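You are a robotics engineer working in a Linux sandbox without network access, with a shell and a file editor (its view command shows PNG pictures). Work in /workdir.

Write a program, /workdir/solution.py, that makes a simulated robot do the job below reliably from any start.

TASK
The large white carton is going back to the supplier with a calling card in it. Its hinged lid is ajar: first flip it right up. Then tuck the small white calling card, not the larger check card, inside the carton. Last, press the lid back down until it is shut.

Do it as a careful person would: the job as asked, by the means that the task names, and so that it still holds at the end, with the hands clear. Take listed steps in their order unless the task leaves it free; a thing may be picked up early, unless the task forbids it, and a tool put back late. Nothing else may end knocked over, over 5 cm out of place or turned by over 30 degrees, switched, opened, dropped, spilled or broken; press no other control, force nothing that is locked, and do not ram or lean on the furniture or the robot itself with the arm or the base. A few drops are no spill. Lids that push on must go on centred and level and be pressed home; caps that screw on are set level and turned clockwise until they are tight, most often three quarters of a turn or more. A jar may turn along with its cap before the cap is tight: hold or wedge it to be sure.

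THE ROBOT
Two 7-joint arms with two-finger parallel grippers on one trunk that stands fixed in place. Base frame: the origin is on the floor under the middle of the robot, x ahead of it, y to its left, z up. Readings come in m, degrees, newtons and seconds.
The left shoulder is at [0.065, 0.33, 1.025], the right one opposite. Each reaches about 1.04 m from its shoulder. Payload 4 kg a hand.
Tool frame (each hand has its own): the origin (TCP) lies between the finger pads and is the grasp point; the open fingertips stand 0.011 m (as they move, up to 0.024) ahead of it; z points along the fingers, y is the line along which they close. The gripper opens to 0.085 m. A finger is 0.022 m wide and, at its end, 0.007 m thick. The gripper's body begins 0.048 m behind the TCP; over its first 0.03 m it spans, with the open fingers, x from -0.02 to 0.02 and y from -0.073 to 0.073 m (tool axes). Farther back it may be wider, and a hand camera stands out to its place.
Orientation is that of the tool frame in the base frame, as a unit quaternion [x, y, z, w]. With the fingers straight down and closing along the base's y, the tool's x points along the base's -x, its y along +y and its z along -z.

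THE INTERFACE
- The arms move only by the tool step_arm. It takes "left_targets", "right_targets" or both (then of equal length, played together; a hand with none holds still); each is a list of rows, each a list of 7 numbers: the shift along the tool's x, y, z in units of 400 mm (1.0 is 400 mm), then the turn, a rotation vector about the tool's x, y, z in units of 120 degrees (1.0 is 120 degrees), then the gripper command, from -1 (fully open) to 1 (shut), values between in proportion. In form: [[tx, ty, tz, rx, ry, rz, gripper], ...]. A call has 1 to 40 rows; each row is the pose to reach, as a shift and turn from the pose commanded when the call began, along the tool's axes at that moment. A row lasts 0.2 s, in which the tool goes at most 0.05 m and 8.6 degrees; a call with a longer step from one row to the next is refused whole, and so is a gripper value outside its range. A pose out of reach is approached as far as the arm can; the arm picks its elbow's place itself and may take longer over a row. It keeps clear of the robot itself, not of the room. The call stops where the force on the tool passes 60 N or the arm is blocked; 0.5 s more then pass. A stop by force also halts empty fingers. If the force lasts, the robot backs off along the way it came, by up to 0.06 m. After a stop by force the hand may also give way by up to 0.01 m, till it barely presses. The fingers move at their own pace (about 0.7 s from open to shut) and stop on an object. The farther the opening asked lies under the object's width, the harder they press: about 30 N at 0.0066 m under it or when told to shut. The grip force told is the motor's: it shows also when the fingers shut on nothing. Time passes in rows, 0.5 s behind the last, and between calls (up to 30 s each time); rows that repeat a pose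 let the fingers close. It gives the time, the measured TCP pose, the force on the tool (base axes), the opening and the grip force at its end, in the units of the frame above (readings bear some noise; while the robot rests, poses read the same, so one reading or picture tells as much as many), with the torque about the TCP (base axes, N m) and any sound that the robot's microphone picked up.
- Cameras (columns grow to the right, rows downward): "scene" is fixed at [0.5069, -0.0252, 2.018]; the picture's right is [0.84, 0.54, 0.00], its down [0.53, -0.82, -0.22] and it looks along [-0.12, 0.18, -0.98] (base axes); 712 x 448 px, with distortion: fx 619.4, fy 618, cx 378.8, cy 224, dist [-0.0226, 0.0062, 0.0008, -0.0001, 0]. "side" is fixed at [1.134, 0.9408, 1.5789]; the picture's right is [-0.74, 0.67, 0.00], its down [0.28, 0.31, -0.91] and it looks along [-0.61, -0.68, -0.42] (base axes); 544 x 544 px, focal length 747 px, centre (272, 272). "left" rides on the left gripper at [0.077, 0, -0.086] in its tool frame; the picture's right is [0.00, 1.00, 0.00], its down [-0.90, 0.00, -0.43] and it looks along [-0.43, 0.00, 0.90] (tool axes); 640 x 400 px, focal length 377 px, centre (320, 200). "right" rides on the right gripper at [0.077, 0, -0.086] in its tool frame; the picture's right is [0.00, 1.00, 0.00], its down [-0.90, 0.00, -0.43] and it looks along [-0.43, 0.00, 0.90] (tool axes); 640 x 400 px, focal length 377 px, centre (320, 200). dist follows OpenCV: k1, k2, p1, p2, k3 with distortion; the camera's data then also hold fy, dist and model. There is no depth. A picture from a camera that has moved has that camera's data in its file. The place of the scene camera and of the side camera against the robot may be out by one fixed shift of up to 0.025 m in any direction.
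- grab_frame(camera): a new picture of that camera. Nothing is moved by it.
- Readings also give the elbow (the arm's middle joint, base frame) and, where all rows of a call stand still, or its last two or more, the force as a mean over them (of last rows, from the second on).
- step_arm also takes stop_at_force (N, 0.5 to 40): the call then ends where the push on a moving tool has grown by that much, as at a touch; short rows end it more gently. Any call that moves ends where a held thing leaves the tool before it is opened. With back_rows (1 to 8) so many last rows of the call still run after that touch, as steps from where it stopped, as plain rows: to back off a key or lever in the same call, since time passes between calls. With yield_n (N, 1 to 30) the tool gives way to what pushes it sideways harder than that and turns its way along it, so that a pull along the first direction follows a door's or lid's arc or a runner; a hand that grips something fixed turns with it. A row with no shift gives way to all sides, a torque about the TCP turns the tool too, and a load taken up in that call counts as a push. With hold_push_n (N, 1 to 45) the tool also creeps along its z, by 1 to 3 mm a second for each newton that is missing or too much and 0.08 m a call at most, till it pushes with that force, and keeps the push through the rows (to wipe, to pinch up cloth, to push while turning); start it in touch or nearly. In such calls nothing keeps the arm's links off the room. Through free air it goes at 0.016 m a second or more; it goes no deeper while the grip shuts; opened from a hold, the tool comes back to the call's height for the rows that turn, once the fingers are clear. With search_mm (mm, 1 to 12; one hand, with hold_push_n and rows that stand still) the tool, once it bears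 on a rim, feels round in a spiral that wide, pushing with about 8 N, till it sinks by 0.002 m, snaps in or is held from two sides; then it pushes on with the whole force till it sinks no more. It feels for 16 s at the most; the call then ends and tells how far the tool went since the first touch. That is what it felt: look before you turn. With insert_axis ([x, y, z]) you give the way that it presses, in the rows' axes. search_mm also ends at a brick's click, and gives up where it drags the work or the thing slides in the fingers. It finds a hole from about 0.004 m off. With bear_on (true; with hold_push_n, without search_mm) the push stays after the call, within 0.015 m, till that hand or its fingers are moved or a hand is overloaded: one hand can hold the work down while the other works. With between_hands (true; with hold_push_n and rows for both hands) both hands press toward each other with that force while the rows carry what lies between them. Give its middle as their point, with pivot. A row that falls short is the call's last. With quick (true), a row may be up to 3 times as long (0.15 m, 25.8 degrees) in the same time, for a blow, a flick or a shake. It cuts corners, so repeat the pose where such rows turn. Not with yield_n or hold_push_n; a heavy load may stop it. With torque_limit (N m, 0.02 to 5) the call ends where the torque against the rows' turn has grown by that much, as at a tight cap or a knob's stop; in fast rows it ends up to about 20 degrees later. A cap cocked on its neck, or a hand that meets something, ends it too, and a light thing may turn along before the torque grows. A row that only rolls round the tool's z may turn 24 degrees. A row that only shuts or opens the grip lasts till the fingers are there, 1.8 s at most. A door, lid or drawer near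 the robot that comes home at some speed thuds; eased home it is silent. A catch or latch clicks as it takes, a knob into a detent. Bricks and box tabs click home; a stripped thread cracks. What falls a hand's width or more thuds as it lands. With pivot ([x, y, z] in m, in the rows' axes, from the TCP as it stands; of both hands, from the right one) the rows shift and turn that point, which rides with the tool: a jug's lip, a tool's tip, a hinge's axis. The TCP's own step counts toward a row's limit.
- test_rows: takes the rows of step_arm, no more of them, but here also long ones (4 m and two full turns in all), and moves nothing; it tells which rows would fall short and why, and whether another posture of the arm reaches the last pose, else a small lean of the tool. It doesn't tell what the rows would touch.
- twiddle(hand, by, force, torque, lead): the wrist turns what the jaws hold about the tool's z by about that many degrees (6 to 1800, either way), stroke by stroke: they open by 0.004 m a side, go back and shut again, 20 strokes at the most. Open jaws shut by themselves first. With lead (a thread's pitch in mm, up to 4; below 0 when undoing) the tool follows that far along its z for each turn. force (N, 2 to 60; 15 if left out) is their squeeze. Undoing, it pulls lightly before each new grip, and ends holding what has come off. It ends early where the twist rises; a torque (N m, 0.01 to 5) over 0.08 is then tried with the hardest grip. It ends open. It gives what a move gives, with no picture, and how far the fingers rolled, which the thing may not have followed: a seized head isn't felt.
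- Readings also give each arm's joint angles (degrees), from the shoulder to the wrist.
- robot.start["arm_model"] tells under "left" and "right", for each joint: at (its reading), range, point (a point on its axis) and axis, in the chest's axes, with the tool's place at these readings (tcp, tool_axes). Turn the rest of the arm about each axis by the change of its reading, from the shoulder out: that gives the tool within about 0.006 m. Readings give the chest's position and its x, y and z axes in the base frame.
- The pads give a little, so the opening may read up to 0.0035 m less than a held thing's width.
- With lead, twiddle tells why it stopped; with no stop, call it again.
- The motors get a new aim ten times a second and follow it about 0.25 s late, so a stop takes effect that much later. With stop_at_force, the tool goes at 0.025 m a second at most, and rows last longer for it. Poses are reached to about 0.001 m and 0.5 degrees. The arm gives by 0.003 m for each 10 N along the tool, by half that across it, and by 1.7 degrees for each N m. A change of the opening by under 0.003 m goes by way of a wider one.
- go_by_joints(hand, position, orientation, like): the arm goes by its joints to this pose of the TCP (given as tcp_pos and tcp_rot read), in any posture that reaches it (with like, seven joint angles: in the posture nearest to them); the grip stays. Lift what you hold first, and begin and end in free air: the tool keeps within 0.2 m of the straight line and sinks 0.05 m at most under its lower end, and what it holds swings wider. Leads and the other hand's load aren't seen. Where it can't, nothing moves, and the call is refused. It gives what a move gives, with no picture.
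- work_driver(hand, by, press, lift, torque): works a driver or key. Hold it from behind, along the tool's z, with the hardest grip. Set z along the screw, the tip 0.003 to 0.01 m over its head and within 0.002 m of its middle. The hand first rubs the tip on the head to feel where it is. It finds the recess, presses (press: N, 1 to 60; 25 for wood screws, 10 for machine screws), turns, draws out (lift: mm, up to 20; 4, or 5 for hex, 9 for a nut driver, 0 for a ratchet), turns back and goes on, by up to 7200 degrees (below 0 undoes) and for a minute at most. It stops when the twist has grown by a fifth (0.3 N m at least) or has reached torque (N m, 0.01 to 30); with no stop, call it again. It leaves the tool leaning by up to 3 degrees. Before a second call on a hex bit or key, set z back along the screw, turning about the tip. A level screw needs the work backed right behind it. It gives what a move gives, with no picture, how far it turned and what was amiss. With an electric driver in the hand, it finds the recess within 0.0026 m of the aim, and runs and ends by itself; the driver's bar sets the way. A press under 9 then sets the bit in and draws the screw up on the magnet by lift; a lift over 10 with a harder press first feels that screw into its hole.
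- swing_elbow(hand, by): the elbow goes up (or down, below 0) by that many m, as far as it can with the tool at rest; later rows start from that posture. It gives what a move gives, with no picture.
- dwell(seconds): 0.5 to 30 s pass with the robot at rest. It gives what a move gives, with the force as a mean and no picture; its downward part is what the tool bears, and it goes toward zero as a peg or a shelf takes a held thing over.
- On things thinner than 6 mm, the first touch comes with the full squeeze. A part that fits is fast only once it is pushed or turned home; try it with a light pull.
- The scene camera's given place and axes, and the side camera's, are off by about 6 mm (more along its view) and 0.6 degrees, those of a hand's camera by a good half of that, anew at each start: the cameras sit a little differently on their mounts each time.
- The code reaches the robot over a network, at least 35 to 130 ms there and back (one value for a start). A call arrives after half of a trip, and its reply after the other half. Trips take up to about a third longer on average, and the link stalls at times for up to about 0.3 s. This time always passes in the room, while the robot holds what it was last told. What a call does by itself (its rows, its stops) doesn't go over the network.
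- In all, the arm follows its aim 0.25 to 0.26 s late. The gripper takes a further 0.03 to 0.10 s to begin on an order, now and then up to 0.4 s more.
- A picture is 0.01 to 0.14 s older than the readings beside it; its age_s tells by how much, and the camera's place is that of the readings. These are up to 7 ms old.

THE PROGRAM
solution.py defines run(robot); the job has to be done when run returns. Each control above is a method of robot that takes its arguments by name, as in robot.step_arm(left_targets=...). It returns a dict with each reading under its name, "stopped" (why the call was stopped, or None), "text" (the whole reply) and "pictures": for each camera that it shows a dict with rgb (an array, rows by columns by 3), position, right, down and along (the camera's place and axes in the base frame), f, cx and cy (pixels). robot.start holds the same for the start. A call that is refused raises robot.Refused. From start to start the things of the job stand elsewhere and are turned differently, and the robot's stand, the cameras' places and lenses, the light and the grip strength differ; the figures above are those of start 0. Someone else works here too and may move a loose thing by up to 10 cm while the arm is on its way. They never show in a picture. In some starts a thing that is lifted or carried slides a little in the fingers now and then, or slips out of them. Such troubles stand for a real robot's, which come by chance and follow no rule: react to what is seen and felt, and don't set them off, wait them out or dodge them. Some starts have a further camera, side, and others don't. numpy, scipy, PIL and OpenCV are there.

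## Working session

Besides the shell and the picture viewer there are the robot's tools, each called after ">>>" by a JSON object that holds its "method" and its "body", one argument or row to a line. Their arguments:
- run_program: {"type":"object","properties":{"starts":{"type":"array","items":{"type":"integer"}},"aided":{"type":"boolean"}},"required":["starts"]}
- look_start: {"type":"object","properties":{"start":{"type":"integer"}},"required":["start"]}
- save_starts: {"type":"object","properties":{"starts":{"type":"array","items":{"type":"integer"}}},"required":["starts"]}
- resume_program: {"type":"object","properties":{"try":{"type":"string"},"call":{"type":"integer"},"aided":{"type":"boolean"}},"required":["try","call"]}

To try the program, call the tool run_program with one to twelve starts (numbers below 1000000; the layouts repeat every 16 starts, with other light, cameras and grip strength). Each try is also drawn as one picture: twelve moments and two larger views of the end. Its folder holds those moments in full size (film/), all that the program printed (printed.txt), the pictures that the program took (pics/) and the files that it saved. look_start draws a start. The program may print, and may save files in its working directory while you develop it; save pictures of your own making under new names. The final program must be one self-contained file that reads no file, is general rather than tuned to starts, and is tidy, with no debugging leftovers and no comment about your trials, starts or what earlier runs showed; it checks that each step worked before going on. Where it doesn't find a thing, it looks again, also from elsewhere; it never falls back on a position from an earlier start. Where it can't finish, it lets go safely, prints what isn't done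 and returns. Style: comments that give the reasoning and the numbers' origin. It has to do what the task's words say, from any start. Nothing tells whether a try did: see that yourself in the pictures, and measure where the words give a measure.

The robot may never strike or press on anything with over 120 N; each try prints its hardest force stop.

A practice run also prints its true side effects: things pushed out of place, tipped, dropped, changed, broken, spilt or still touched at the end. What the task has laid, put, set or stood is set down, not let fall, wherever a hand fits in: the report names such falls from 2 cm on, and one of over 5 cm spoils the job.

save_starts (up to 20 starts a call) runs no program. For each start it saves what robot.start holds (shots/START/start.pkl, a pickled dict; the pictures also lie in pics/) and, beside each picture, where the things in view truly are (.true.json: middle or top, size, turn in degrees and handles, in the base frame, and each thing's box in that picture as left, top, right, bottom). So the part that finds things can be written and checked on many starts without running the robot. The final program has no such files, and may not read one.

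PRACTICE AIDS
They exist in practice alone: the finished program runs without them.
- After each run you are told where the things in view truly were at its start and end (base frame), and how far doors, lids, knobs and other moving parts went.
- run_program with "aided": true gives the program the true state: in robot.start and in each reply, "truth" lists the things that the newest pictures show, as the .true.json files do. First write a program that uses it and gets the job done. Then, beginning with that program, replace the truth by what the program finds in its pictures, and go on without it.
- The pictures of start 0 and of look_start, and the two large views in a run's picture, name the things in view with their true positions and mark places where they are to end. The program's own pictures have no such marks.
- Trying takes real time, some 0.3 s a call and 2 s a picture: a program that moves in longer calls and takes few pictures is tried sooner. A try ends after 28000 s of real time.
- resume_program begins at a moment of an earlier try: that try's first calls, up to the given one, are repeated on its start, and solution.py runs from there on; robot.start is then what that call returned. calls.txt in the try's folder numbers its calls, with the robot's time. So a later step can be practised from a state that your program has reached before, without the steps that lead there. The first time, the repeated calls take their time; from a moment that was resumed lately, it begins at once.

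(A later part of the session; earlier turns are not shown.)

```bash
cd /workdir; cat dev/e_vision.py
```

```text
# --------------------------------------------------------------------------- seeing

BLUE = np.array([-0.5, -0.5, 1.0], np.float32)


def sample(image, pixels):
    pixels = np.asarray(pixels, np.float32)
    flat = cv2.remap(image, pixels.reshape(len(pixels), -1, 2), None, cv2.INTER_LINEAR,
                     borderMode=cv2.BORDER_REPLICATE)
    return flat.reshape(pixels.shape[:-1] + image.shape[2:])


class View:
    """A hand camera's picture, prepared for finding faint straight edges in it."""

    WAYS = 12

    def __init__(self, picture, pose, opening, mount):
        self.rgb, self.pose, self.opening = np.float32(picture["rgb"]), pose, opening
        self.focal = np.array([picture["f"], picture.get("fy", picture["f"])])
        self.centre = np.array([picture["cx"], picture["cy"]]) - 0.5
        if picture.get("dist") is not None:
            lens = np.column_stack([np.eye(3)[:, :2] * self.focal, [*self.centre, 1]])
            self.rgb = cv2.undistort(self.rgb, lens, np.array(picture["dist"], float))
        self.given = (np.array(picture["position"]),
                      np.column_stack([picture[k] for k in ("right", "down", "along")]))
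        # In the logarithm, an edge is as strong in the shade as in the light.
        self.tone = cv2.GaussianBlur(np.log(self.rgb.mean(2) + 15), (0, 0), 0.7)
        lit = self.tone >= np.median(self.tone)
        self.grain = max(np.median(np.abs(np.gradient(self.tone, axis=0))[lit]), 0.0012)
        self.burnt = cv2.erode(self.rgb.mean(2), np.ones((5, 5))) > 250
        self.place(mount)

    def place(self, mount):
        """Put the camera where it truly sits, and mark the pixels that the fingers leave free."""
        position, axes = self.pose
        self.eye = self.given[0] + axes @ mount.values[:3]
        self.axes = turn(axes @ mount.values[3:]) @ self.given[1]
        self.free, self.hints = np.zeros(self.tone.shape, np.uint8), {}
        self.free[3:-3, 3:-3] = 1
        for side, ball in itertools.product((1, -1), SHUT_HAND):
            if side * ball[1] >= 0:
                spread = self.opening * np.array([0, side / 2, (OPEN_TIP - TIP) / OPEN])
                centre = position + axes @ (ball[:3] + spread)
                radius = 1.15 * ball[3] * self.focal[0] / ((centre - self.eye) @ self.axes[:, 2])
                cv2.circle(self.free, self.project(centre).astype(int).tolist(), int(radius) + 4, 0, -1)

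    def of_fingers(self):
        """The same picture in the tool's axes, from the given place, with nothing masked."""
        view, (position, axes) = copy.copy(self), self.pose
        view.eye, view.axes = axes.T @ (self.given[0] - position), axes.T @ self.given[1]
        view.free = np.pad(np.ones_like(self.free)[3:-3, 3:-3], 3)
        return view

    def project(self, points):
        local = (points - self.eye) @ self.axes
        return self.centre + self.focal * local[..., :2] / np.maximum(local[..., 2:], 0.001)

    def on_table(self, pixels):
        """Where the pixels' rays meet the table's plane; far off for those that rise."""
        rays = np.column_stack([(pixels - self.centre) / self.focal, np.ones(len(pixels))]) @ self.axes.T
        return self.eye + rays * (TABLE_Z - self.eye[2]) / np.minimum(rays[:, 2:], -0.001)

    def cell(self, pixels):
        """Rows and columns of the pixels; those outside go to the picture's masked border."""
        height, width = self.tone.shape
        return (np.clip(pixels[..., 1] + 0.5, 0, height - 1).astype(int),
                np.clip(pixels[..., 0] + 0.5, 0, width - 1).astype(int))

    def shows(self, pixels):
        return self.free[self.cell(pixels)] > 0

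    def edginess(self):
        """[way, row, column]: how surely, from 0 to 1, a sharp edge runs there in that way."""
        u, v = np.meshgrid(*[np.arange(-11, 12.0)] * 2)
        steps = []
        for angle in np.arange(self.WAYS) * math.pi / self.WAYS:
            cos, sin = math.cos(angle), math.sin(angle)
            along, across = u * cos + v * sin, v * cos - u * sin
            sharp, soft = (across * np.exp(-(across / s) ** 2 / 2 - (along / 4.5) ** 2 / 2) for s in (1.0, 3.0))
            # The difference is blind to an even slope, as of a soft shadow.
            kernel = sharp / (sharp * across).sum() - soft / (soft * across).sum()
            steps.append(np.abs(cv2.filter2D(self.tone, -1, kernel)))
        steps = np.array(steps)
        # Speckle and texture answer in every way; an edge only in its own.
        others = cv2.blur(steps.mean(0), (5, 5))
        return steps ** 2 / (steps ** 2 + (0.9 * self.grain) ** 2 + (1.2 * others) ** 2)

    def tint(self):
        """[row, column, colour]: the logarithm of each colour's share, the table's being 0."""
        logs = cv2.GaussianBlur(np.log(self.rgb + 15), (0, 0), 1.0)
        tint = logs - logs.mean(2, keepdims=True)
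        return tint - np.median(tint[self.tone >= np.median(self.tone)], axis=0)

    def busy(self):
        """From 0 to 1: how unlike plain white card the picture is there."""
        rough = cv2.blur(np.abs(self.tone - cv2.GaussianBlur(self.tone, (0, 0), 2)), (5, 5))
        return np.clip(np.maximum((rough - 2 * self.grain) / 0.012, 8 * (np.abs(self.tint).max(2) - 0.1)), 0, 1)

    def hint(self, slack):
        """[way, row, column]: how much an edge expected within slack pixels speaks for a guess."""
        if slack not in self.hints:
            disc = cv2.getStructuringElement(cv2.MORPH_ELLIPSE, (2 * slack + 1,) * 2)
            near = np.array([cv2.dilate(way * self.free, disc) for way in self.edginess])
            # Where edges abound, as on the wire rack, finding one says little.
            self.hints[slack] = (near - cv2.blur(near.mean(0), (25, 25)) - 0.08) * self.free
        return self.hints[slack]

    def way(self, tangents):
        return np.round(np.arctan2(tangents[:, 1], tangents[:, 0]) * self.WAYS / math.pi).astype(int) % self.WAYS

    def trace(self, shape, spacing=6, anywhere=False):
        """Points, every so many pixels, on those edges of a shape that face the camera."""
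        edges = shape.edges()
        lengths = np.linalg.norm(np.diff(self.project(edges), axis=1)[:, 0], axis=1)
        counts = np.minimum(lengths // spacing, 60).astype(int)
        edge = np.repeat(np.arange(len(edges)), counts)
        share = ((np.arange(len(edge)) - (np.cumsum(counts) - counts)[edge] + 1) / (counts[edge] + 1))[:, None]
        run = edges[edge, 1] - edges[edge, 0]
        points = edges[edge, 0] + share * run
        pixels = self.project(points)
        tangents = self.project(points + 0.001 * run) - pixels
        tangents /= np.linalg.norm(tangents, axis=1, keepdims=True) + 1e-12
        seen = (self.shows(pixels) | anywhere) & ~shape.hidden(self.eye, points)
        return Trace(*(a[seen] for a in (edge, share, points, pixels, tangents, tangents[:, ::-1] * [-1, 1])))

    def check(self, shape):
        """A shape's trace, every 4 pixels, and where the picture has that edge within a pixel."""
        trace = self.trace(shape, 4)
        # Where the picture is burnt out white, no edge can show.
        trace = Trace(*(a[~self.burnt[self.cell(trace.pixels)]] for a in trace))
        cells = self.cell(trace.pixels + np.array([-1, 0, 1])[:, None, None] * trace.normals)
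        return trace, self.edginess[(self.way(trace.tangents), *cells)].max(0) > 0.4

    def snap(self, trace, reach):
        """The nearest clear edge across each traced point: its pixel, and how clear it is."""
        offsets = np.arange(-reach - 2, reach + 2.1, 0.5)
        grid = (trace.pixels[:, None, None] + offsets[:, None, None] * trace.normals[:, None, None]
                + np.arange(-4.5, 5, 1.5)[:, None] * trace.tangents[:, None, None])
        slopes = np.gradient(sample(self.tone, grid), 0.5, axis=1)
        strength = np.abs(slopes.mean(2))
        clarity = strength / (strength + 1.5 * self.grain + slopes.std(2))
        mid = strength[:, 1:-1]
        peak = (mid > strength[:, :-2]) & (mid >= strength[:, 2:]) & (np.abs(offsets[1:-1]) <= reach)
        merit = peak * clarity[:, 1:-1] ** 2 * np.exp(-(offsets[1:-1] / reach) ** 2)
        rows, best = np.arange(len(grid)), merit.argmax(1) + 1
        before, top, after = (strength[rows, best + k] for k in (-1, 0, 1))
        offset = offsets[best] + 0.25 * np.clip((after - before) / (2 * top - before - after + 1e-9), -1, 1)
        return trace.pixels + offset[:, None] * trace.normals, clarity[rows, best] * (merit.max(1) > 0)


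Trace = collections.namedtuple("Trace", "edge share points pixels tangents normals")


def evidence(shape, views, slack, spacing=8, shifts=np.zeros((1, 3))):
    """How much the pictures speak for a shape, at each of some shifts from where it is."""
    total = np.zeros(len(shifts))
    for view in views:
        trace = view.trace(shape, spacing, anywhere=True)
        cells = view.cell(view.project(trace.points + shifts[:, None]))
        total += spacing * view.hint(slack)[(view.way(trace.tangents), *cells)].sum(1)
        # A face seen at a grazing angle is all edges, so it cannot be asked to look plain.
        plain, normal = shape.plain()
        sight = plain - view.eye
        plain = plain[np.abs(sight @ normal) > 0.4 * np.linalg.norm(sight, axis=1)]
        cells = view.cell(view.project(plain[~shape.hidden(view.eye, plain)] + shifts[:, None]))
        total -= 25 * (view.busy[cells] * view.free[cells]).sum(1)
    return total


def search(shape, views, xs, ys, yaws, slack, count):
    """The likeliest few of the shape's places on a grid, no two alike."""
    scores = np.zeros((len(yaws), len(xs), len(ys)))
    # Within a tile of the grid, the same edges face the camera.
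    tiles = [np.array_split(np.arange(len(a)), math.ceil(np.ptp(a) / 0.13)) for a in (xs, ys)]
    for i, j in itertools.product(*tiles):
        places = np.stack(np.meshgrid(xs[i], ys[j], 0.0, indexing="ij"), -1).reshape(-1, 3)
        middle = places.mean(0)
        for k, yaw in enumerate(yaws):
            guess = shape.moved([*middle[:2], yaw, *shape.values[3:]])
            scores[k][np.ix_(i, j)] = evidence(guess, views, slack, 4 + 2 * slack, places - middle).reshape(len(i), -1)
    peaks = np.argwhere(scores == maximum_filter(scores, 5))
    peaks = peaks[np.argsort(-scores[tuple(peaks.T)])[:count]]
    return [shape.moved([xs[i], ys[j], yaws[k], *shape.values[3:]]) for k, i, j in peaks]


def fit(shape, views, leeway, reaches=(10, 6, 3, 2)):
    """Move a shape until its edges lie on the pictures'; leeway is how far each value may be out."""
    first, leeway = shape.values, np.array(leeway)
    for reach in reaches:
        traces = [(view, view.trace(shape)) for view in views]
        matches = [(view, trace, *view.snap(trace, reach)) for view, trace in traces if len(trace.edge)]

        def misfit(change):
            edges, parts = shape.moved(first + change * leeway).edges(), []
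            for view, trace, targets, clarity in matches:
                pixels = view.project(edges[trace.edge, 0] * (1 - trace.share) + edges[trace.edge, 1] * trace.share)
                miss = ((pixels - targets) * trace.normals).sum(1) / (reach / 3)
                # Cauchy's loss, so that points caught by another edge pull but little.
                parts.append(clarity ** 2 * np.sign(miss) * np.sqrt(np.log1p(miss ** 2)))
            return np.concatenate(parts + [0.5 * change])

        change = least_squares(misfit, (shape.values - first) / leeway, xtol=0.01, ftol=0.001).x
        shape = shape.moved(first + change * leeway)
    return shape


def support(shape, views):
    """For each edge of a shape, the length in pixels that shows, and that found in the pictures."""
    shown, found = np.zeros((2, len(shape.edges())))
    for view in views:
        trace, there = view.check(shape)
        np.add.at(shown, trace.edge, 4)
        np.add.at(found, trace.edge, 4 * there)
    return shown, found


def find_mount(views):
    """How the camera sits, from the open finger pads in its pictures; None if they are not made out."""
    views = [view.of_fingers() for view in views]
    steps = np.arange(-0.015, 0.0151, 0.001)
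    shifts = np.array(list(itertools.product(steps, steps, steps[::2])))
    best = shifts[evidence(Mount(), views, 2, shifts=-shifts).argmax()]
    mount = fit(Mount(*best), views, [0.004] * 3 + [0.006] * 3, reaches=(5, 4, 3, 2))
    shown, found = support(mount, views)
    return mount if found.sum() > 0.85 * shown.sum() else None


def find_edge(views):
    """The table's front edge, where the pale top ends against the dark floor; None if unseen."""
    def steps(edge):
        found = []
        for view in views:
            points = view.trace(edge).points
            near, far = (view.tone[view.cell(view.project(points + d * edge.inward))]
                         - view.tone[view.cell(view.project(points - d * edge.inward))] for d in (0.005, 0.025))
            found.append(np.minimum(near, far))
        return np.concatenate(found)

    guesses = [Edge(x, slope) for x in np.arange(0.3, 0.62, 0.005) for slope in np.arange(-0.12, 0.121, 0.02)]
    edge = fit(max(guesses, key=lambda guess: np.clip(steps(guess) - 0.2, -0.2, 0.2).sum()), views, [0.01, 0.03])
    return edge if (steps(edge) > 0.2).sum() > 30 else None


def borne_out(shape, views):
    """The share of a shape's edges in view that the pictures have, and their length in pixels."""
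    shown, found = support(shape, views)
    return (found.sum() + 30) / (shown.sum() + 30), shown.sum()


def find_carton(views, edge, lid):
    """The carton anywhere on the table's front, and whether it is beyond doubt; None if unseen."""
    guesses = search(Carton(0, 0, 0, lid), views, edge.x0 + np.arange(0.02, 0.4, 0.01),
                     np.arange(-0.55, 0.6, 0.01), np.radians(np.arange(0, 360, 10)), 6, 8)
    guesses = [fit(guess, views, [0.02, 0.02, 0.2, 0.1]) for guess in guesses]
    scores = [evidence(guess, views, 1)[0] for guess in guesses]
    best = guesses[np.argmax(scores)]
    share, length = borne_out(best, views)
    if share < 0.8 or length < 500:
        return None
    # From above, the carton looks much the same when turned end for end.
    rival = fit(Carton(*best.values + [0, 0, math.pi, 0]), views, [0.02, 0.02, 0.2, 0.1])
    rivals = [guess for guess in guesses + [rival] if guess.distance(best) > 0.03]
    if max(lid, best.lid) < SHUT:
        # Once it is shut it looks exactly the same, and which end is which no longer matters.
        rivals = [guess for guess in rivals if guess.distance(rival) > 0.03]
    return best, all(evidence(guess, views, 1)[0] < max(scores) - 250 for guess in rivals)


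def nearby(shape, views, reach, turns):
    """The best guess within reach of where a shape was, and turned by one of these degrees."""
    steps = np.linspace(-reach, reach, 13)
    shifts = np.array(list(itertools.product(steps, steps, [0])))
    guesses = [shape.moved([*shape.values[:2], shape.yaw + math.radians(t), *shape.values[3:]]) for t in turns]
    scores = np.array([evidence(guess, views, 4, 8, shifts) for guess in guesses])
    k, i = np.unravel_index(scores.argmax(), scores.shape)
    return shape.moved([*guesses[k].values[:2] + shifts[i, :2], *guesses[k].values[2:]])


def verdict(carton, views):
    """The length of a carton's edges that the pictures have, less three times that which they lack."""
    total = 0
    for view in views:
        trace, there = view.check(carton)
        # A lid seen edge on lies along the hinge in the picture; such twin edges count as one.
        twins = (cdist(trace.pixels, trace.pixels) < 3.5) & (trace.edge[:, None] != trace.edge)
        total += 4 * (np.where(there, 1, -3) / np.where(twins.any(1), 2, 1)).sum()
    return total


def track_carton(carton, views, lid_touched):
    """The carton near where it was; a lid that was touched may stand at any angle."""
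    def better(expected, rivals, by):
        rival = max(rivals, key=lambda rival: verdict(rival, views))
        return rival if verdict(rival, views) > verdict(expected, views) + by else expected

    def settle(guess):
        leeway = [0.002, 0.002, 0.02, 0.1 if lid_touched else 0.015]
        if not lid_touched:
            return fit(guess, views, leeway)
        guesses = [Carton(*guess.values[:3], lid) for lid in np.radians(np.arange(0, 151, 2.5))]
        scores = np.array([evidence(rival, views, 4)[0] for rival in guesses])
        peaks = sorted(np.flatnonzero(scores == maximum_filter(scores, 5)), key=lambda i: -scores[i])
        # Things behind the carton can lend a false lid up to 100 pixels of edge.
        return better(fit(guess, views, leeway), [fit(guesses[i], views, leeway) for i in peaks[:3]], 150)

    still = settle(carton)
    # A picture of one corner fits many places, so a shift has to be clearly the better.
    return better(still, [settle(nearby(still, views, 0.02, range(-12, 13, 3)))], 80)


def stripes(view):
    """Guesses of the card from the blue bars in a picture that could be its stripe."""
    blue = view.tint @ BLUE * view.free
    # The stripe is 0.1 to 0.2 bluer than the card, which itself differs with the light.
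    for level in (0.06, 0.1, 0.14, 0.18, 0.23):
        labels = cv2.connectedComponents(np.uint8(blue > level))[1]
        areas = np.bincount(labels.ravel())
        for label in np.flatnonzero((areas > 25) & (areas < 5000)):
            points = view.on_table(np.argwhere(labels == label)[:, ::-1])[:, :2]
            middle, size, degrees = cv2.minAreaRect(np.float32(points))
            if 0.025 < max(size) < CARD_L + 0.012 and 0.003 < min(size) < 0.014:
                yaw = math.radians(degrees + 90 * (size[1] > size[0]))
                # A short bar may be either end of a stripe that is partly hidden.
                for way, end in itertools.product((yaw, yaw + math.pi), (-1, 1)):
                    shift = (end * (CARD_L - max(size)) / 2 * heading(way)
                             - np.mean(STRIPE) * heading(way + math.pi / 2))
                    yield Card(*(middle + shift[:2]), way)


def blueness(card, views):
    """How much bluer the card is along its stripe than beside it, in the view that shows it best."""
    lines = np.array([[[x, y, 0] for x in np.linspace(-0.026, 0.026, 9)]
                      for y in (np.mean(STRIPE), STRIPE[0] - 0.005, STRIPE[1] + 0.0025)])
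    steps = [0.0]
    for view in views:
        pixels = view.project(card.centre + lines @ card.axes)
        blue, seen = view.tint[view.cell(pixels)] @ BLUE, view.shows(pixels).all(0)
        if seen.sum() >= 5:
            steps.append(np.percentile((blue[0] - blue[1:].mean(0))[seen], 25))
    return max(steps)


def bare(card, views):
    """Whether the pictures are plain all over the card, and for the most part round it."""
    grid = np.array(list(itertools.product(np.arange(-8, 9), np.arange(-6, 7), [0]))) * 0.005
    out = (np.abs(grid[:, :2]) - [CARD_L / 2, CARD_W / 2]).max(1)
    for view in views:
        pixels = view.project(card.centre + grid @ card.axes)
        plain, seen = view.busy[view.cell(pixels)] < 0.5, view.shows(pixels)
        # Next to the carton or at the table's edge, up to half of the surroundings is not table.
        for part, share in ((out < -0.007, 0.9), (out > 0.007, 0.5)):
            if (plain & seen & part).sum() <= share * (seen & part).sum():
                return False
    return True


def best_card(guesses, views):
    """The best of the guesses, fitted, if the pictures show its outline; else None."""
    guesses = sorted(guesses, key=lambda card: -evidence(card, views, 3, 4)[0])[:6]
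    cards = [fit(guess, views, [0.005, 0.005, 0.1], (5, 3, 2)) for guess in guesses]
    for card in sorted(cards, key=lambda card: -evidence(card, views, 1, 4)[0]):
        shown, found = support(card, views)
        sides, share = ((found > 0.5 * shown) & (found >= 12))[:4].sum(), found.sum() / (shown.sum() + 1)
        if card.face_up and sides >= 2 and share > 0.7 and blueness(card, views) > 0.06:
            return card
        # With no stripe to tell it by, a mesh of the wire rack could pass for its outline.
        if not card.face_up and sides >= 3 and share > 0.88 and bare(card, views):
            return card
    return None


def striped_card(views, edge):
    """The card lying face up on the front of the table; None if unseen."""
    return best_card([guess for view in views for guess in stripes(view)
                      if -0.01 < edge.depth(guess.centre) < 0.45 and abs(guess.centre[1]) < 0.8
                      and blueness(guess, [view]) > 0.04], views)


def blank_card(view, edge, wanted):
    """The card lying face down in a picture, at a place that is wanted; None if unseen."""
    middle = view.on_table(view.centre[None] - [0, 50])[0]
    reach = 0.9 * np.linalg.norm(middle - view.eye)
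    guesses = search(Card(0, 0, 0, False), [view], edge.x0 + np.arange(0, 0.4, 0.004),
                     middle[1] + np.arange(-reach, reach, 0.004), np.radians(np.arange(0, 180, 9)), 4, 40)
    return best_card([guess for guess in guesses if wanted(guess.centre)], [view])


def holds_card(view):
    """Whether a card juts from the shut fingers: the camera sees it edge on, as a thin line."""
    position, axes = view.pose
    zs = np.linspace(TIP + 0.007, TIP + 0.03, 24)
    for y, slant in itertools.product(np.arange(-0.0016, 0.0017, 0.0002), np.arange(-0.06, 0.061, 0.01)):
        line = np.column_stack([np.full(len(zs), CARD_W / 2), y + slant * (zs - TIP), zs])
        pixels = view.project(position + line @ axes.T)
        left, middle, right = sample(view.tone, pixels + np.array([[[-3, 0]], [[0, 0]], [[3, 0]]]))
        ridge = np.maximum(middle - np.maximum(left, right), np.minimum(left, right) - middle)
        if np.percentile(ridge, 40) > 0.015:
            return True
    return False


def floor_marks(view, carton):
    """How sharply the picture changes over the carton's floor, in cells of 1 mm in its own axes."""
    xs, ys = np.meshgrid(np.arange(-0.065, 0.065, 0.001), np.arange(-0.036, 0.036, 0.001))
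    pixels = view.project(carton.at(xs[..., None], ys[..., None], 0.025))
    sharp, soft = (cv2.GaussianBlur(sample(view.tone, pixels), (0, 0), s) for s in (0.7, 2))
    return np.abs(sharp - soft) * view.shows(pixels)


class Ground:
    """A plan of the table's front, for leading the card round whatever stands on it."""

    CELL, SHAPE = 0.01, (48, 161)

    def __init__(self, views, edge, carton):
        self.edge = edge
        cells = np.array(list(np.ndindex(*self.SHAPE, 1)))
        self.points = [edge.x0 - 0.02, -0.8, TABLE_Z] + self.CELL * cells
        votes, seen = np.zeros((2, len(self.points)))
        for view in views:
            pixels = view.project(self.points + 0.01 * UP)
            shown = view.shows(pixels) & ~carton.hidden(view.eye, self.points + 0.01 * UP)
            votes += shown * cv2.dilate(view.busy, np.ones((7, 7)))[view.cell(pixels)]
            seen += shown
        # A thing hides different cells from each side, but its own from all sides.
        taken = (votes > 0.75 * seen) & (edge.depth(self.points) > 0.04) & (carton.beside(self.points) > 0.02)
        # Thin lines are markings on the table, or the outline of the carton's lid.
        self.taken = self.points[binary_opening(taken.reshape(self.SHAPE), np.ones((3, 3))).ravel()]

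    def clear(self, card):
        """The card's own print is no clutter."""
        self.taken = self.taken[np.linalg.norm(self.taken - card.centre, axis=1) > 0.045]

    def beside(self, points):
        """How far points are from the nearest clutter, seen from above."""
        return cdist(points[:, :2], self.taken[:, :2]).min(1, initial=1.0)

    def toll(self, points, carton):
        """By how much a metre of sliding counts more at these points than on the open table."""
        # The card's corners are 0.036 from its middle; the upright hand needs twice that room.
        tight = np.minimum(self.beside(points) + 0.008, carton.beside(points))
        overhead = cdist(points[:, :2], carton.balls[:, :2]).min(1)
        return (400 * np.maximum(0.042 - tight, 0) + 60 * np.maximum(0.07 - overhead, 0)
                + 400 * np.maximum(0.03 - self.edge.depth(points), 0))

    def routes(self, start, carton):
        """A function that gives for any goal the cost and the corners of the best way from start."""
        number = np.arange(len(self.points)).reshape(self.SHAPE)
        inner, toll = number[2:-2, 2:-2].ravel(), self.toll(self.points, carton)
        moves = [i * self.SHAPE[1] + j for i, j in itertools.product(range(-2, 3), repeat=2) if math.gcd(i, j) == 1]
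        a, b = np.repeat(inner, len(moves)), (inner[:, None] + moves).ravel()
        lengths = np.linalg.norm(self.points[a] - self.points[b], axis=1) * (1 + (toll[a] + toll[b]) / 2)

        def cell(point):
            return inner[cdist([point], self.points[inner]).argmin()]

        costs, before = dijkstra(csr_array((lengths, (a, b)), shape=(number.size,) * 2),
                                 indices=cell(start), return_predecessors=True)

        def route(goal):
            chain = [cell(goal)]
            while before[chain[-1]] >= 0:
                chain.append(before[chain[-1]])
            line = np.float32(self.points[chain[::-1], :2])
            corners = cv2.approxPolyDP(line, 0.012, False)[1:-1, 0]
            return costs[chain[0]], [start, *(np.r_[corner, TABLE_Z] for corner in corners), goal]

        return route
```

```bash
cd /workdir; sed -n 1,360p dev/f_job.py
```

```text
# --------------------------------------------------------------------------- getting about

class Plan:
    """One way of doing a move: the hand, its poses, what speaks against it, and how it was made."""

    def __init__(self, hand, poses, cost, way=None):
        self.hand, self.poses, self.cost, self.way = hand, poses, cost, way
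        self.joints = self.merit = None


def other(hand):
    return HANDS[1 - HANDS.index(hand)]


class Mover:
    """Chooses among plans by what the arms can reach, and brings an arm to a plan's first pose."""

    REST = np.array([-30.0, -10, 0, 90, 0, 100, 0])   # drawn in, turned outward, fingers down
    EASY = 18   # comfort beyond this is worth little

    def __init__(self, robot):
        self.body = Body(robot)
        self.edge = Edge(0.35, 0.0)   # until it is seen, the table is taken to begin at the trunk
        self.carton = None
        self.barred = {hand: np.zeros((0, 7)) for hand in HANDS}   # postures that have failed

    def room(self, hand, idle_joints, lid=True):
        """The room for one arm, with the other in the given posture."""
        idle = self.body.arms[other(hand)]
        balls = [idle.column, idle.forward(idle_joints, np.vstack([idle.HAND, idle.FINGERS]))[2]]
        if self.carton:
            balls.append(self.carton.balls if lid else self.carton.walls)
        else:
            # A carton that has not been found may stand anywhere along the table's front.
            balls.append([[self.edge.x0 + x, y, TABLE_Z + 0.08, 0.09]
                          for x in (0.09, 0.2) for y in np.arange(-0.5, 0.55, 0.07)])
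        return Room(self.edge.x0, balls)

    def rank(self, plans, keep, lid=True):
        """The best few plans that can be followed, each with the posture to begin in."""
        rooms, good = {hand: self.room(hand, self.REST, lid) for hand in HANDS}, []
        for plan in sorted(plans, key=lambda plan: plan.cost):
            if plan.cost == math.inf or len(good) == keep and good[-1].merit > self.EASY + 3 - plan.cost:
                break
            joints, comfort = self.body.arms[plan.hand].follow(plan.poses, rooms[plan.hand])
            fresh = cdist(joints, self.barred[plan.hand], "chebyshev").min(1, initial=99) > 8
            far = np.abs(joints - self.body.joints(plan.hand)).sum(1)
            merit = np.minimum(comfort, self.EASY) + 0.1 * np.minimum(comfort, 40) - far / 150
            merit = np.where((comfort > 2) & fresh, merit - plan.cost, -np.inf)
            if np.isfinite(merit.max()):
                plan.joints, plan.merit = joints[merit.argmax()], merit.max()
                good = sorted(good + [plan], key=lambda plan: -plan.merit)[:keep]
        return good

    def travel(self, hand, pose, joints):
        self.body.travel(hand, pose, joints, self.room(hand, self.body.joints(other(hand))))

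    def rest(self, hand):
        if np.abs(self.body.joints(hand) - self.REST)[:6].max() > 20:
            joints = np.r_[self.REST[:6], np.clip(self.body.joints(hand)[6], -90, 90)]
            self.travel(hand, self.body.arms[hand].forward(joints)[:2], joints)

    def bar(self, plan):
        self.barred[plan.hand] = np.vstack([self.barred[plan.hand], plan.joints])

    def begin(self, plans, what, lid=True):
        """Go to the first pose of the best plan that the robot, too, says it can follow."""
        plans = [plan for plan in plans if self.body.holding in (None, plan.hand)]
        for _ in range(8):
            best = self.rank(plans, 1, lid)
            if not best:
                break
            plan, holding = best[0], self.body.holding
            self.rest(other(plan.hand))
            try:
                self.travel(plan.hand, plan.poses[0], plan.joints)
                if len(plan.poses) == 1 or self.body.reaches(plan.hand, plan.poses[1:]):
                    return plan
            except Hitch:
                if holding != self.body.holding:
                    raise
            self.bar(plan)
        raise Hitch(f"no arm can reach {what}")


# --------------------------------------------------------------------------- looking

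class Looker(Mover):
    """Keeps track of where the table's edge, the carton and the card are."""

    def __init__(self, robot):
        super().__init__(robot)
        self.mounts = dict.fromkeys(HANDS, Mount())
        self.ground = self.card = None
        self.lid = AJAR             # the lid's angle when it was last seen
        self.lid_touched = False    # ... and whether it may have turned since
        self.card_place = None      # where the card was last seen or held
        self.card_lifted = False    # only a card that was once lifted can lie face down
        self.doubt = 0.85           # a carton borne out less than this has been moved

    def view(self, hand):
        picture = self.body.picture(hand)
        return View(picture, self.body.pose(hand), self.body.opening[hand], self.mounts[hand])

    def look(self, target, eyes, tops=range(0, 360, 45), hands=HANDS):
        """A picture of target from one of some (eye, cost), its top toward one of these degrees."""
        plans = [Plan(hand, [view_pose(eye, target, heading(math.radians(top)))], cost)
                 for (eye, cost), top, hand in itertools.product(eyes, tops, hands)]
        front = np.vstack([Arm.FINGERS, HELD_CARD] if self.body.holding else [Arm.FINGERS])
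        plans = [plan for plan in plans if not self.carton or self.carton.gap(riding(plan.poses, front)) > 0.01]
        return self.view(self.begin(plans, "a place to look from").hand)

    def look_over(self, hand, inner):
        """One of each hand's two pictures of the table's front: from its outer side, or the middle."""
        side = 1 if hand == "left" else -1
        if inner:
            eye, target = [self.edge.x0 + 0.06, 0.04 * side, 1.38], [self.edge.x0 + 0.16, 0.1 * side]
        else:
            eye, target = [0.55, 0.36 * side, 1.42], [0.63, 0.2 * side]
        eyes = [(np.add(eye, [dx, 0, -dz]), 80 * (dx + dz)) for dx in (0, 0.05) for dz in (0, 0.05)]
        return self.look(np.r_[target, TABLE_Z], eyes, tops=[0], hands=[hand])

    def sweep(self):
        """Pictures of the table's front from every side that can be had, one by one."""
        for hand, inner in itertools.product(HANDS, (False, True)):
            with contextlib.suppress(Hitch):
                yield self.look_over(hand, inner)

    def survey(self):
        """Find how the cameras sit, the table's edge, the clutter, the carton and the card."""
        views = []
        for hand in HANDS:
            self.body.grip(hand, OPEN)
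            own = []
            for inner in (False, True):
                own.append(self.look_over(hand, inner))
                self.edge = find_edge(views + own) or self.edge
            # The mounts are out by up to 0.01 m, more than the touches can bear.
            mount = find_mount(own) or find_mount(own[:1]) or find_mount(own[1:])
            if mount is None:
                raise Hitch(f"the {hand} camera does not make out its own fingers")
            self.mounts[hand] = mount
            for view in own:
                view.place(mount)
            views += own
        edge = find_edge(views)
        if edge is None:
            raise Hitch("the table's edge is not to be seen")
        self.edge = edge
        self.locate_carton(views)
        self.ground = Ground(views, self.edge, self.carton)
        self.note_card(striped_card(views, self.edge))

    # ---- the carton

    def look_at_carton(self, carton, bearing):
        """A slanting picture of the carton, if it can be had from so many degrees off its front."""
        target = carton.at(0, 0.02 * (carton.lid > math.pi / 2), 0.09)
        eyes = [(target + 0.33 * (math.cos(rise) * heading(carton.yaw + math.radians(way - 90)) + math.sin(rise) * UP),
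                 abs(math.degrees(wrap(math.radians(abs(way) - bearing)))) / 10 + 10 * rise)
                for way in range(-165, 180, 30) for rise in np.radians([35, 55])]
        return self.look(target, eyes)

    def locate_carton(self, views=()):
        """Search the table for the carton, with more pictures until there is no doubt."""
        self.carton, sweep = None, self.sweep()
        views = list(views or itertools.islice(sweep, 2))
        lids = [self.lid] + [lid for lid in (AJAR, RIGHT_UP, math.pi / 2) if abs(lid - self.lid) > 0.25]
        for bearing in (60, 120) * 4:
            # Only the last pictures count: older ones may be from before somebody moved it.
            likely = None
            for carton, sure in filter(None, (find_carton(views[-4:], self.edge, lid) for lid in lids)):
                if sure:
                    self.carton, self.lid = carton, carton.lid
                    return
                likely = likely or carton
            views.append(self.look_at_carton(likely, bearing) if likely else next(sweep, None))
            if views[-1] is None:
                break
        raise Hitch("the carton is not to be seen")

    def see_carton(self, view):
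        """Follow the carton, and its lid if that was touched, in a picture from close by."""
        carton = track_carton(self.carton, [view], self.lid_touched)
        share, length = borne_out(carton, [view])
        if share < self.doubt:
            # Should it turn out not to have moved, a poor picture must not stop the work for ever.
            self.carton, self.doubt = None, self.doubt - 0.07
            raise Hitch("the carton is not where it was")
        if length > 400:
            moved = carton.distance(self.carton)
            self.carton, self.lid = carton, carton.lid
            self.lid_touched &= support(carton, [view])[1][Carton.LID_EDGES].sum() < 200
            if moved > 0.025:
                raise Hitch("the carton has moved")

    def expect_lid(self, lid):
        self.carton, self.lid, self.lid_touched = Carton(*self.carton.values[:3], lid), lid, True

    def need_carton(self):
        """Make sure that the carton's place and its lid's angle are known."""
        if self.carton is None:
            self.locate_carton()
            self.lid_touched = True   # the search looks from above, and gets the angle only roughly
        if self.lid_touched:
            self.see_carton(self.look_at_carton(self.carton, 105 if self.lid > math.pi / 2 else 45))

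    def look_inside(self):
        eyes = [(self.carton.at(0, -0.01, height), 100 * abs(height - 0.33)) for height in (0.31, 0.33, 0.35)]
        view = self.look(self.carton.foot, eyes)
        self.see_carton(view)
        return floor_marks(view, self.carton)

    # ---- the card

    def note_card(self, card):
        self.card = card
        if card:
            self.card_place = card.centre
            self.ground.clear(card)
        return card

    def card_in(self, view, near=None):
        """The card, either face up, in one picture; if a place is given, then near that. Or None."""
        def wanted(point):
            return (self.carton.beside(point[None])[0] > 0.012
                    and (near is None or np.linalg.norm(point - near) < 0.15))

        card = striped_card([view], self.edge)
        if card and wanted(card.centre):
            return card
        return blank_card(view, self.edge, wanted) if self.card_lifted else None

    def look_for_card(self, place, bearings):
        """Pictures of a place on the table from above and from each of these sides, one by one."""
        for bearing in (None, *bearings):
            aside = 0 * UP if bearing is None else 0.2 * heading(math.radians(bearing))
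            eyes = [(place + aside + [x, 0, z], 60 * abs(x) + 60 * (z - 0.3))
                    for x in (0, -0.05, 0.05) for z in (0.3, 0.36)]
            with contextlib.suppress(Hitch):
                yield self.look(place, eyes)

    def locate_card(self, far):
        """Search for the card round its last place or, if far, all along the table."""
        if far:
            places = [self.edge.at(y) + 0.12 * self.edge.inward for y in np.arange(-0.45, 0.5, 0.18)]
            views = itertools.chain(self.sweep(), *(self.look_for_card(place, (90, -90)) for place in places))
        else:
            views = self.look_for_card(self.card_place, (90, -90, 180)) if self.card_place is not None else ()
        return any(self.note_card(self.card_in(view)) for view in views)

    def see_card(self, hand, away, expected):
        """Follow the card from just over it; if the fingers hide it, from farther away too."""
        for step in (0, 0.07):
            if step:
                self.body.shift(hand, step * away)
            view = self.view(hand)
            card = None
            if not expected.face_up:
                card = best_card([expected, nearby(expected, [view], 0.018, range(-30, 31, 6))], [view])
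            card = card or self.card_in(view, expected.centre)
            if card:
                return self.note_card(card)
        self.card = None
        raise Hitch("the card is not where it was")


# --------------------------------------------------------------------------- the job

class Job(Looker):
    ENTRY = 0.015          # how far the fingertips go in under the lid's side edge
    LID_RADIUS = 0.079     # the fingers (0.022 wide) then stay short of the tuck flap
    CARD_INSIDE = 0.0075   # the card's middle stays this far inside the table's edge
    STAGE = 0.033          # it is lined up this much farther in, where all of it lies on the table
    CARD_AHEAD = TIP + CARD_L / 2 + CARD_INSIDE + 0.002   # its far end from the pinching TCP

    def __init__(self, robot):
        super().__init__(robot)
        self.empty = None   # the marks on the carton's floor before the card went in
        self.felt_in = False   # whether the card was felt to stand on that floor

    # ---- the lid

    def lid_path(self, end, skew, tilt, side, opening):
        """Poses for the shut fingertips: outside, ready, in under the lid, round the hinge, out."""
        carton = self.carton
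        level = turn(end * skew * UP) @ (-end * carton.ex)
        axes = tool_axes(level * math.cos(tilt) - UP * math.sin(tilt), side * np.cross(UP, level))

        def tip(degrees, inside, radius=self.LID_RADIUS):
            point = carton.round_hinge(end * (CARTON_L / 2 - inside), radius, math.radians(degrees))
            return by_tip(point, axes)

        # The lid runs about 7 degrees ahead of the fingertips' middle, by their half thickness.
        lid, radius, entry = math.degrees(carton.lid), self.LID_RADIUS, self.ENTRY
        if not opening:
            first, last = lid + 32, 28
        elif lid > 45:
            first, last = lid - 30, 140
        else:
            # The gap is tallest near the front; there the tips' lower corner just clears the rim.
            radius = 0.084
            first, last = math.degrees(math.asin((0.0025 + 0.007 * math.cos(tilt)) / radius)), 140
            # Any farther in, the fingers' slanting back would meet the lid and shove the carton.
            entry = 0.007 / math.tan(tilt) - 0.012 * skew
        ready = tip(first, -0.03, radius)
        arc = [tip(a, np.interp(a, (65, 100), (entry, self.ENTRY)))
               for a in np.linspace(first, last, 2 + int(abs(last - first) / 6))[1:]]
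        back = last - math.copysign(16, last - first)
        away = tip(back, -0.03)
        return [(ready[0] - 0.04 * level + 0.06 * UP, axes), ready, tip(first, entry, radius), *arc,
                tip(back, self.ENTRY), away, (away[0] - 0.04 * level + 0.05 * UP, axes)]

    def turn_lid(self, opening):
        """Lead the lid round its hinge, right up or back to ajar."""
        body, plans = self.body, []
        for end, skew, tilt, side in itertools.product((1, -1), (0, -18, 18), (30, 38, 45), (1, -1)):
            way = (end, math.radians(skew), math.radians(tilt), side, opening)
            # A flat hand along the hinge fits the gap best, and a camera in front sees into it.
            # Fingers that point against the lid's way wedge the carton aside.
            against = skew > 0 if opening else skew < 0
            cost = abs(skew) / 6 + (tilt - 30) / 4 * (1 + against) + 2 * against + (end != side)
            plans += [Plan(hand, self.lid_path(*way), cost, way) for hand in HANDS]
        plan = self.begin(plans, "the lid", lid=False)
        hand, outward = plan.hand, plan.way[0] * self.carton.ex
        body.grip(hand, 0.0)
        with body.way_out(hand, 0.05 * outward, 0.08 * UP):
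            self.see_carton(self.view(hand))
            body.move(hand, self.lid_path(*plan.way)[1:2], step=0.02)
            self.see_carton(self.view(hand))
            path = self.lid_path(*plan.way)
            body.move(hand, path[1:2])
            body.move(hand, path[2:3], step=0.006)
            self.expect_lid(RIGHT_UP if opening else AJAR)
            body.move(hand, path[3:-3], step=0.01)
            body.move(hand, path[-3:], step=0.02)
            self.see_carton(self.view(hand))
        self.need_carton()

    def open_lid(self):
        self.need_carton()
        if self.lid < math.radians(135):
            self.turn_lid(opening=True)
        if self.lid < math.radians(135):
            raise Hitch("the lid is not right up")
        if self.empty is None:
            self.empty = self.look_inside()

    def leans(self, hand, point, angles):
        """Rotation vectors that lean a downward hand's wrist toward its shoulder, with a cost."""
        outward = unit((point - self.body.arms[hand].shoulder) * [1, 1, 0])
        return [(np.cross(outward, UP) * math.radians(angle), angle / 4) for angle in angles]

    def press_path(self, lean, roll):
        """Poses for pressing the middle of the lid near its front edge: outside, ready, down."""
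        axes = turn(lean) @ tool_axes(-UP, heading(self.carton.yaw + roll))
        arc = [by_tip(self.carton.round_hinge(0, 0.083, a) + tip_rise(lean), axes)
               for a in np.linspace(self.lid + math.radians(14), math.radians(4), 4)]
```

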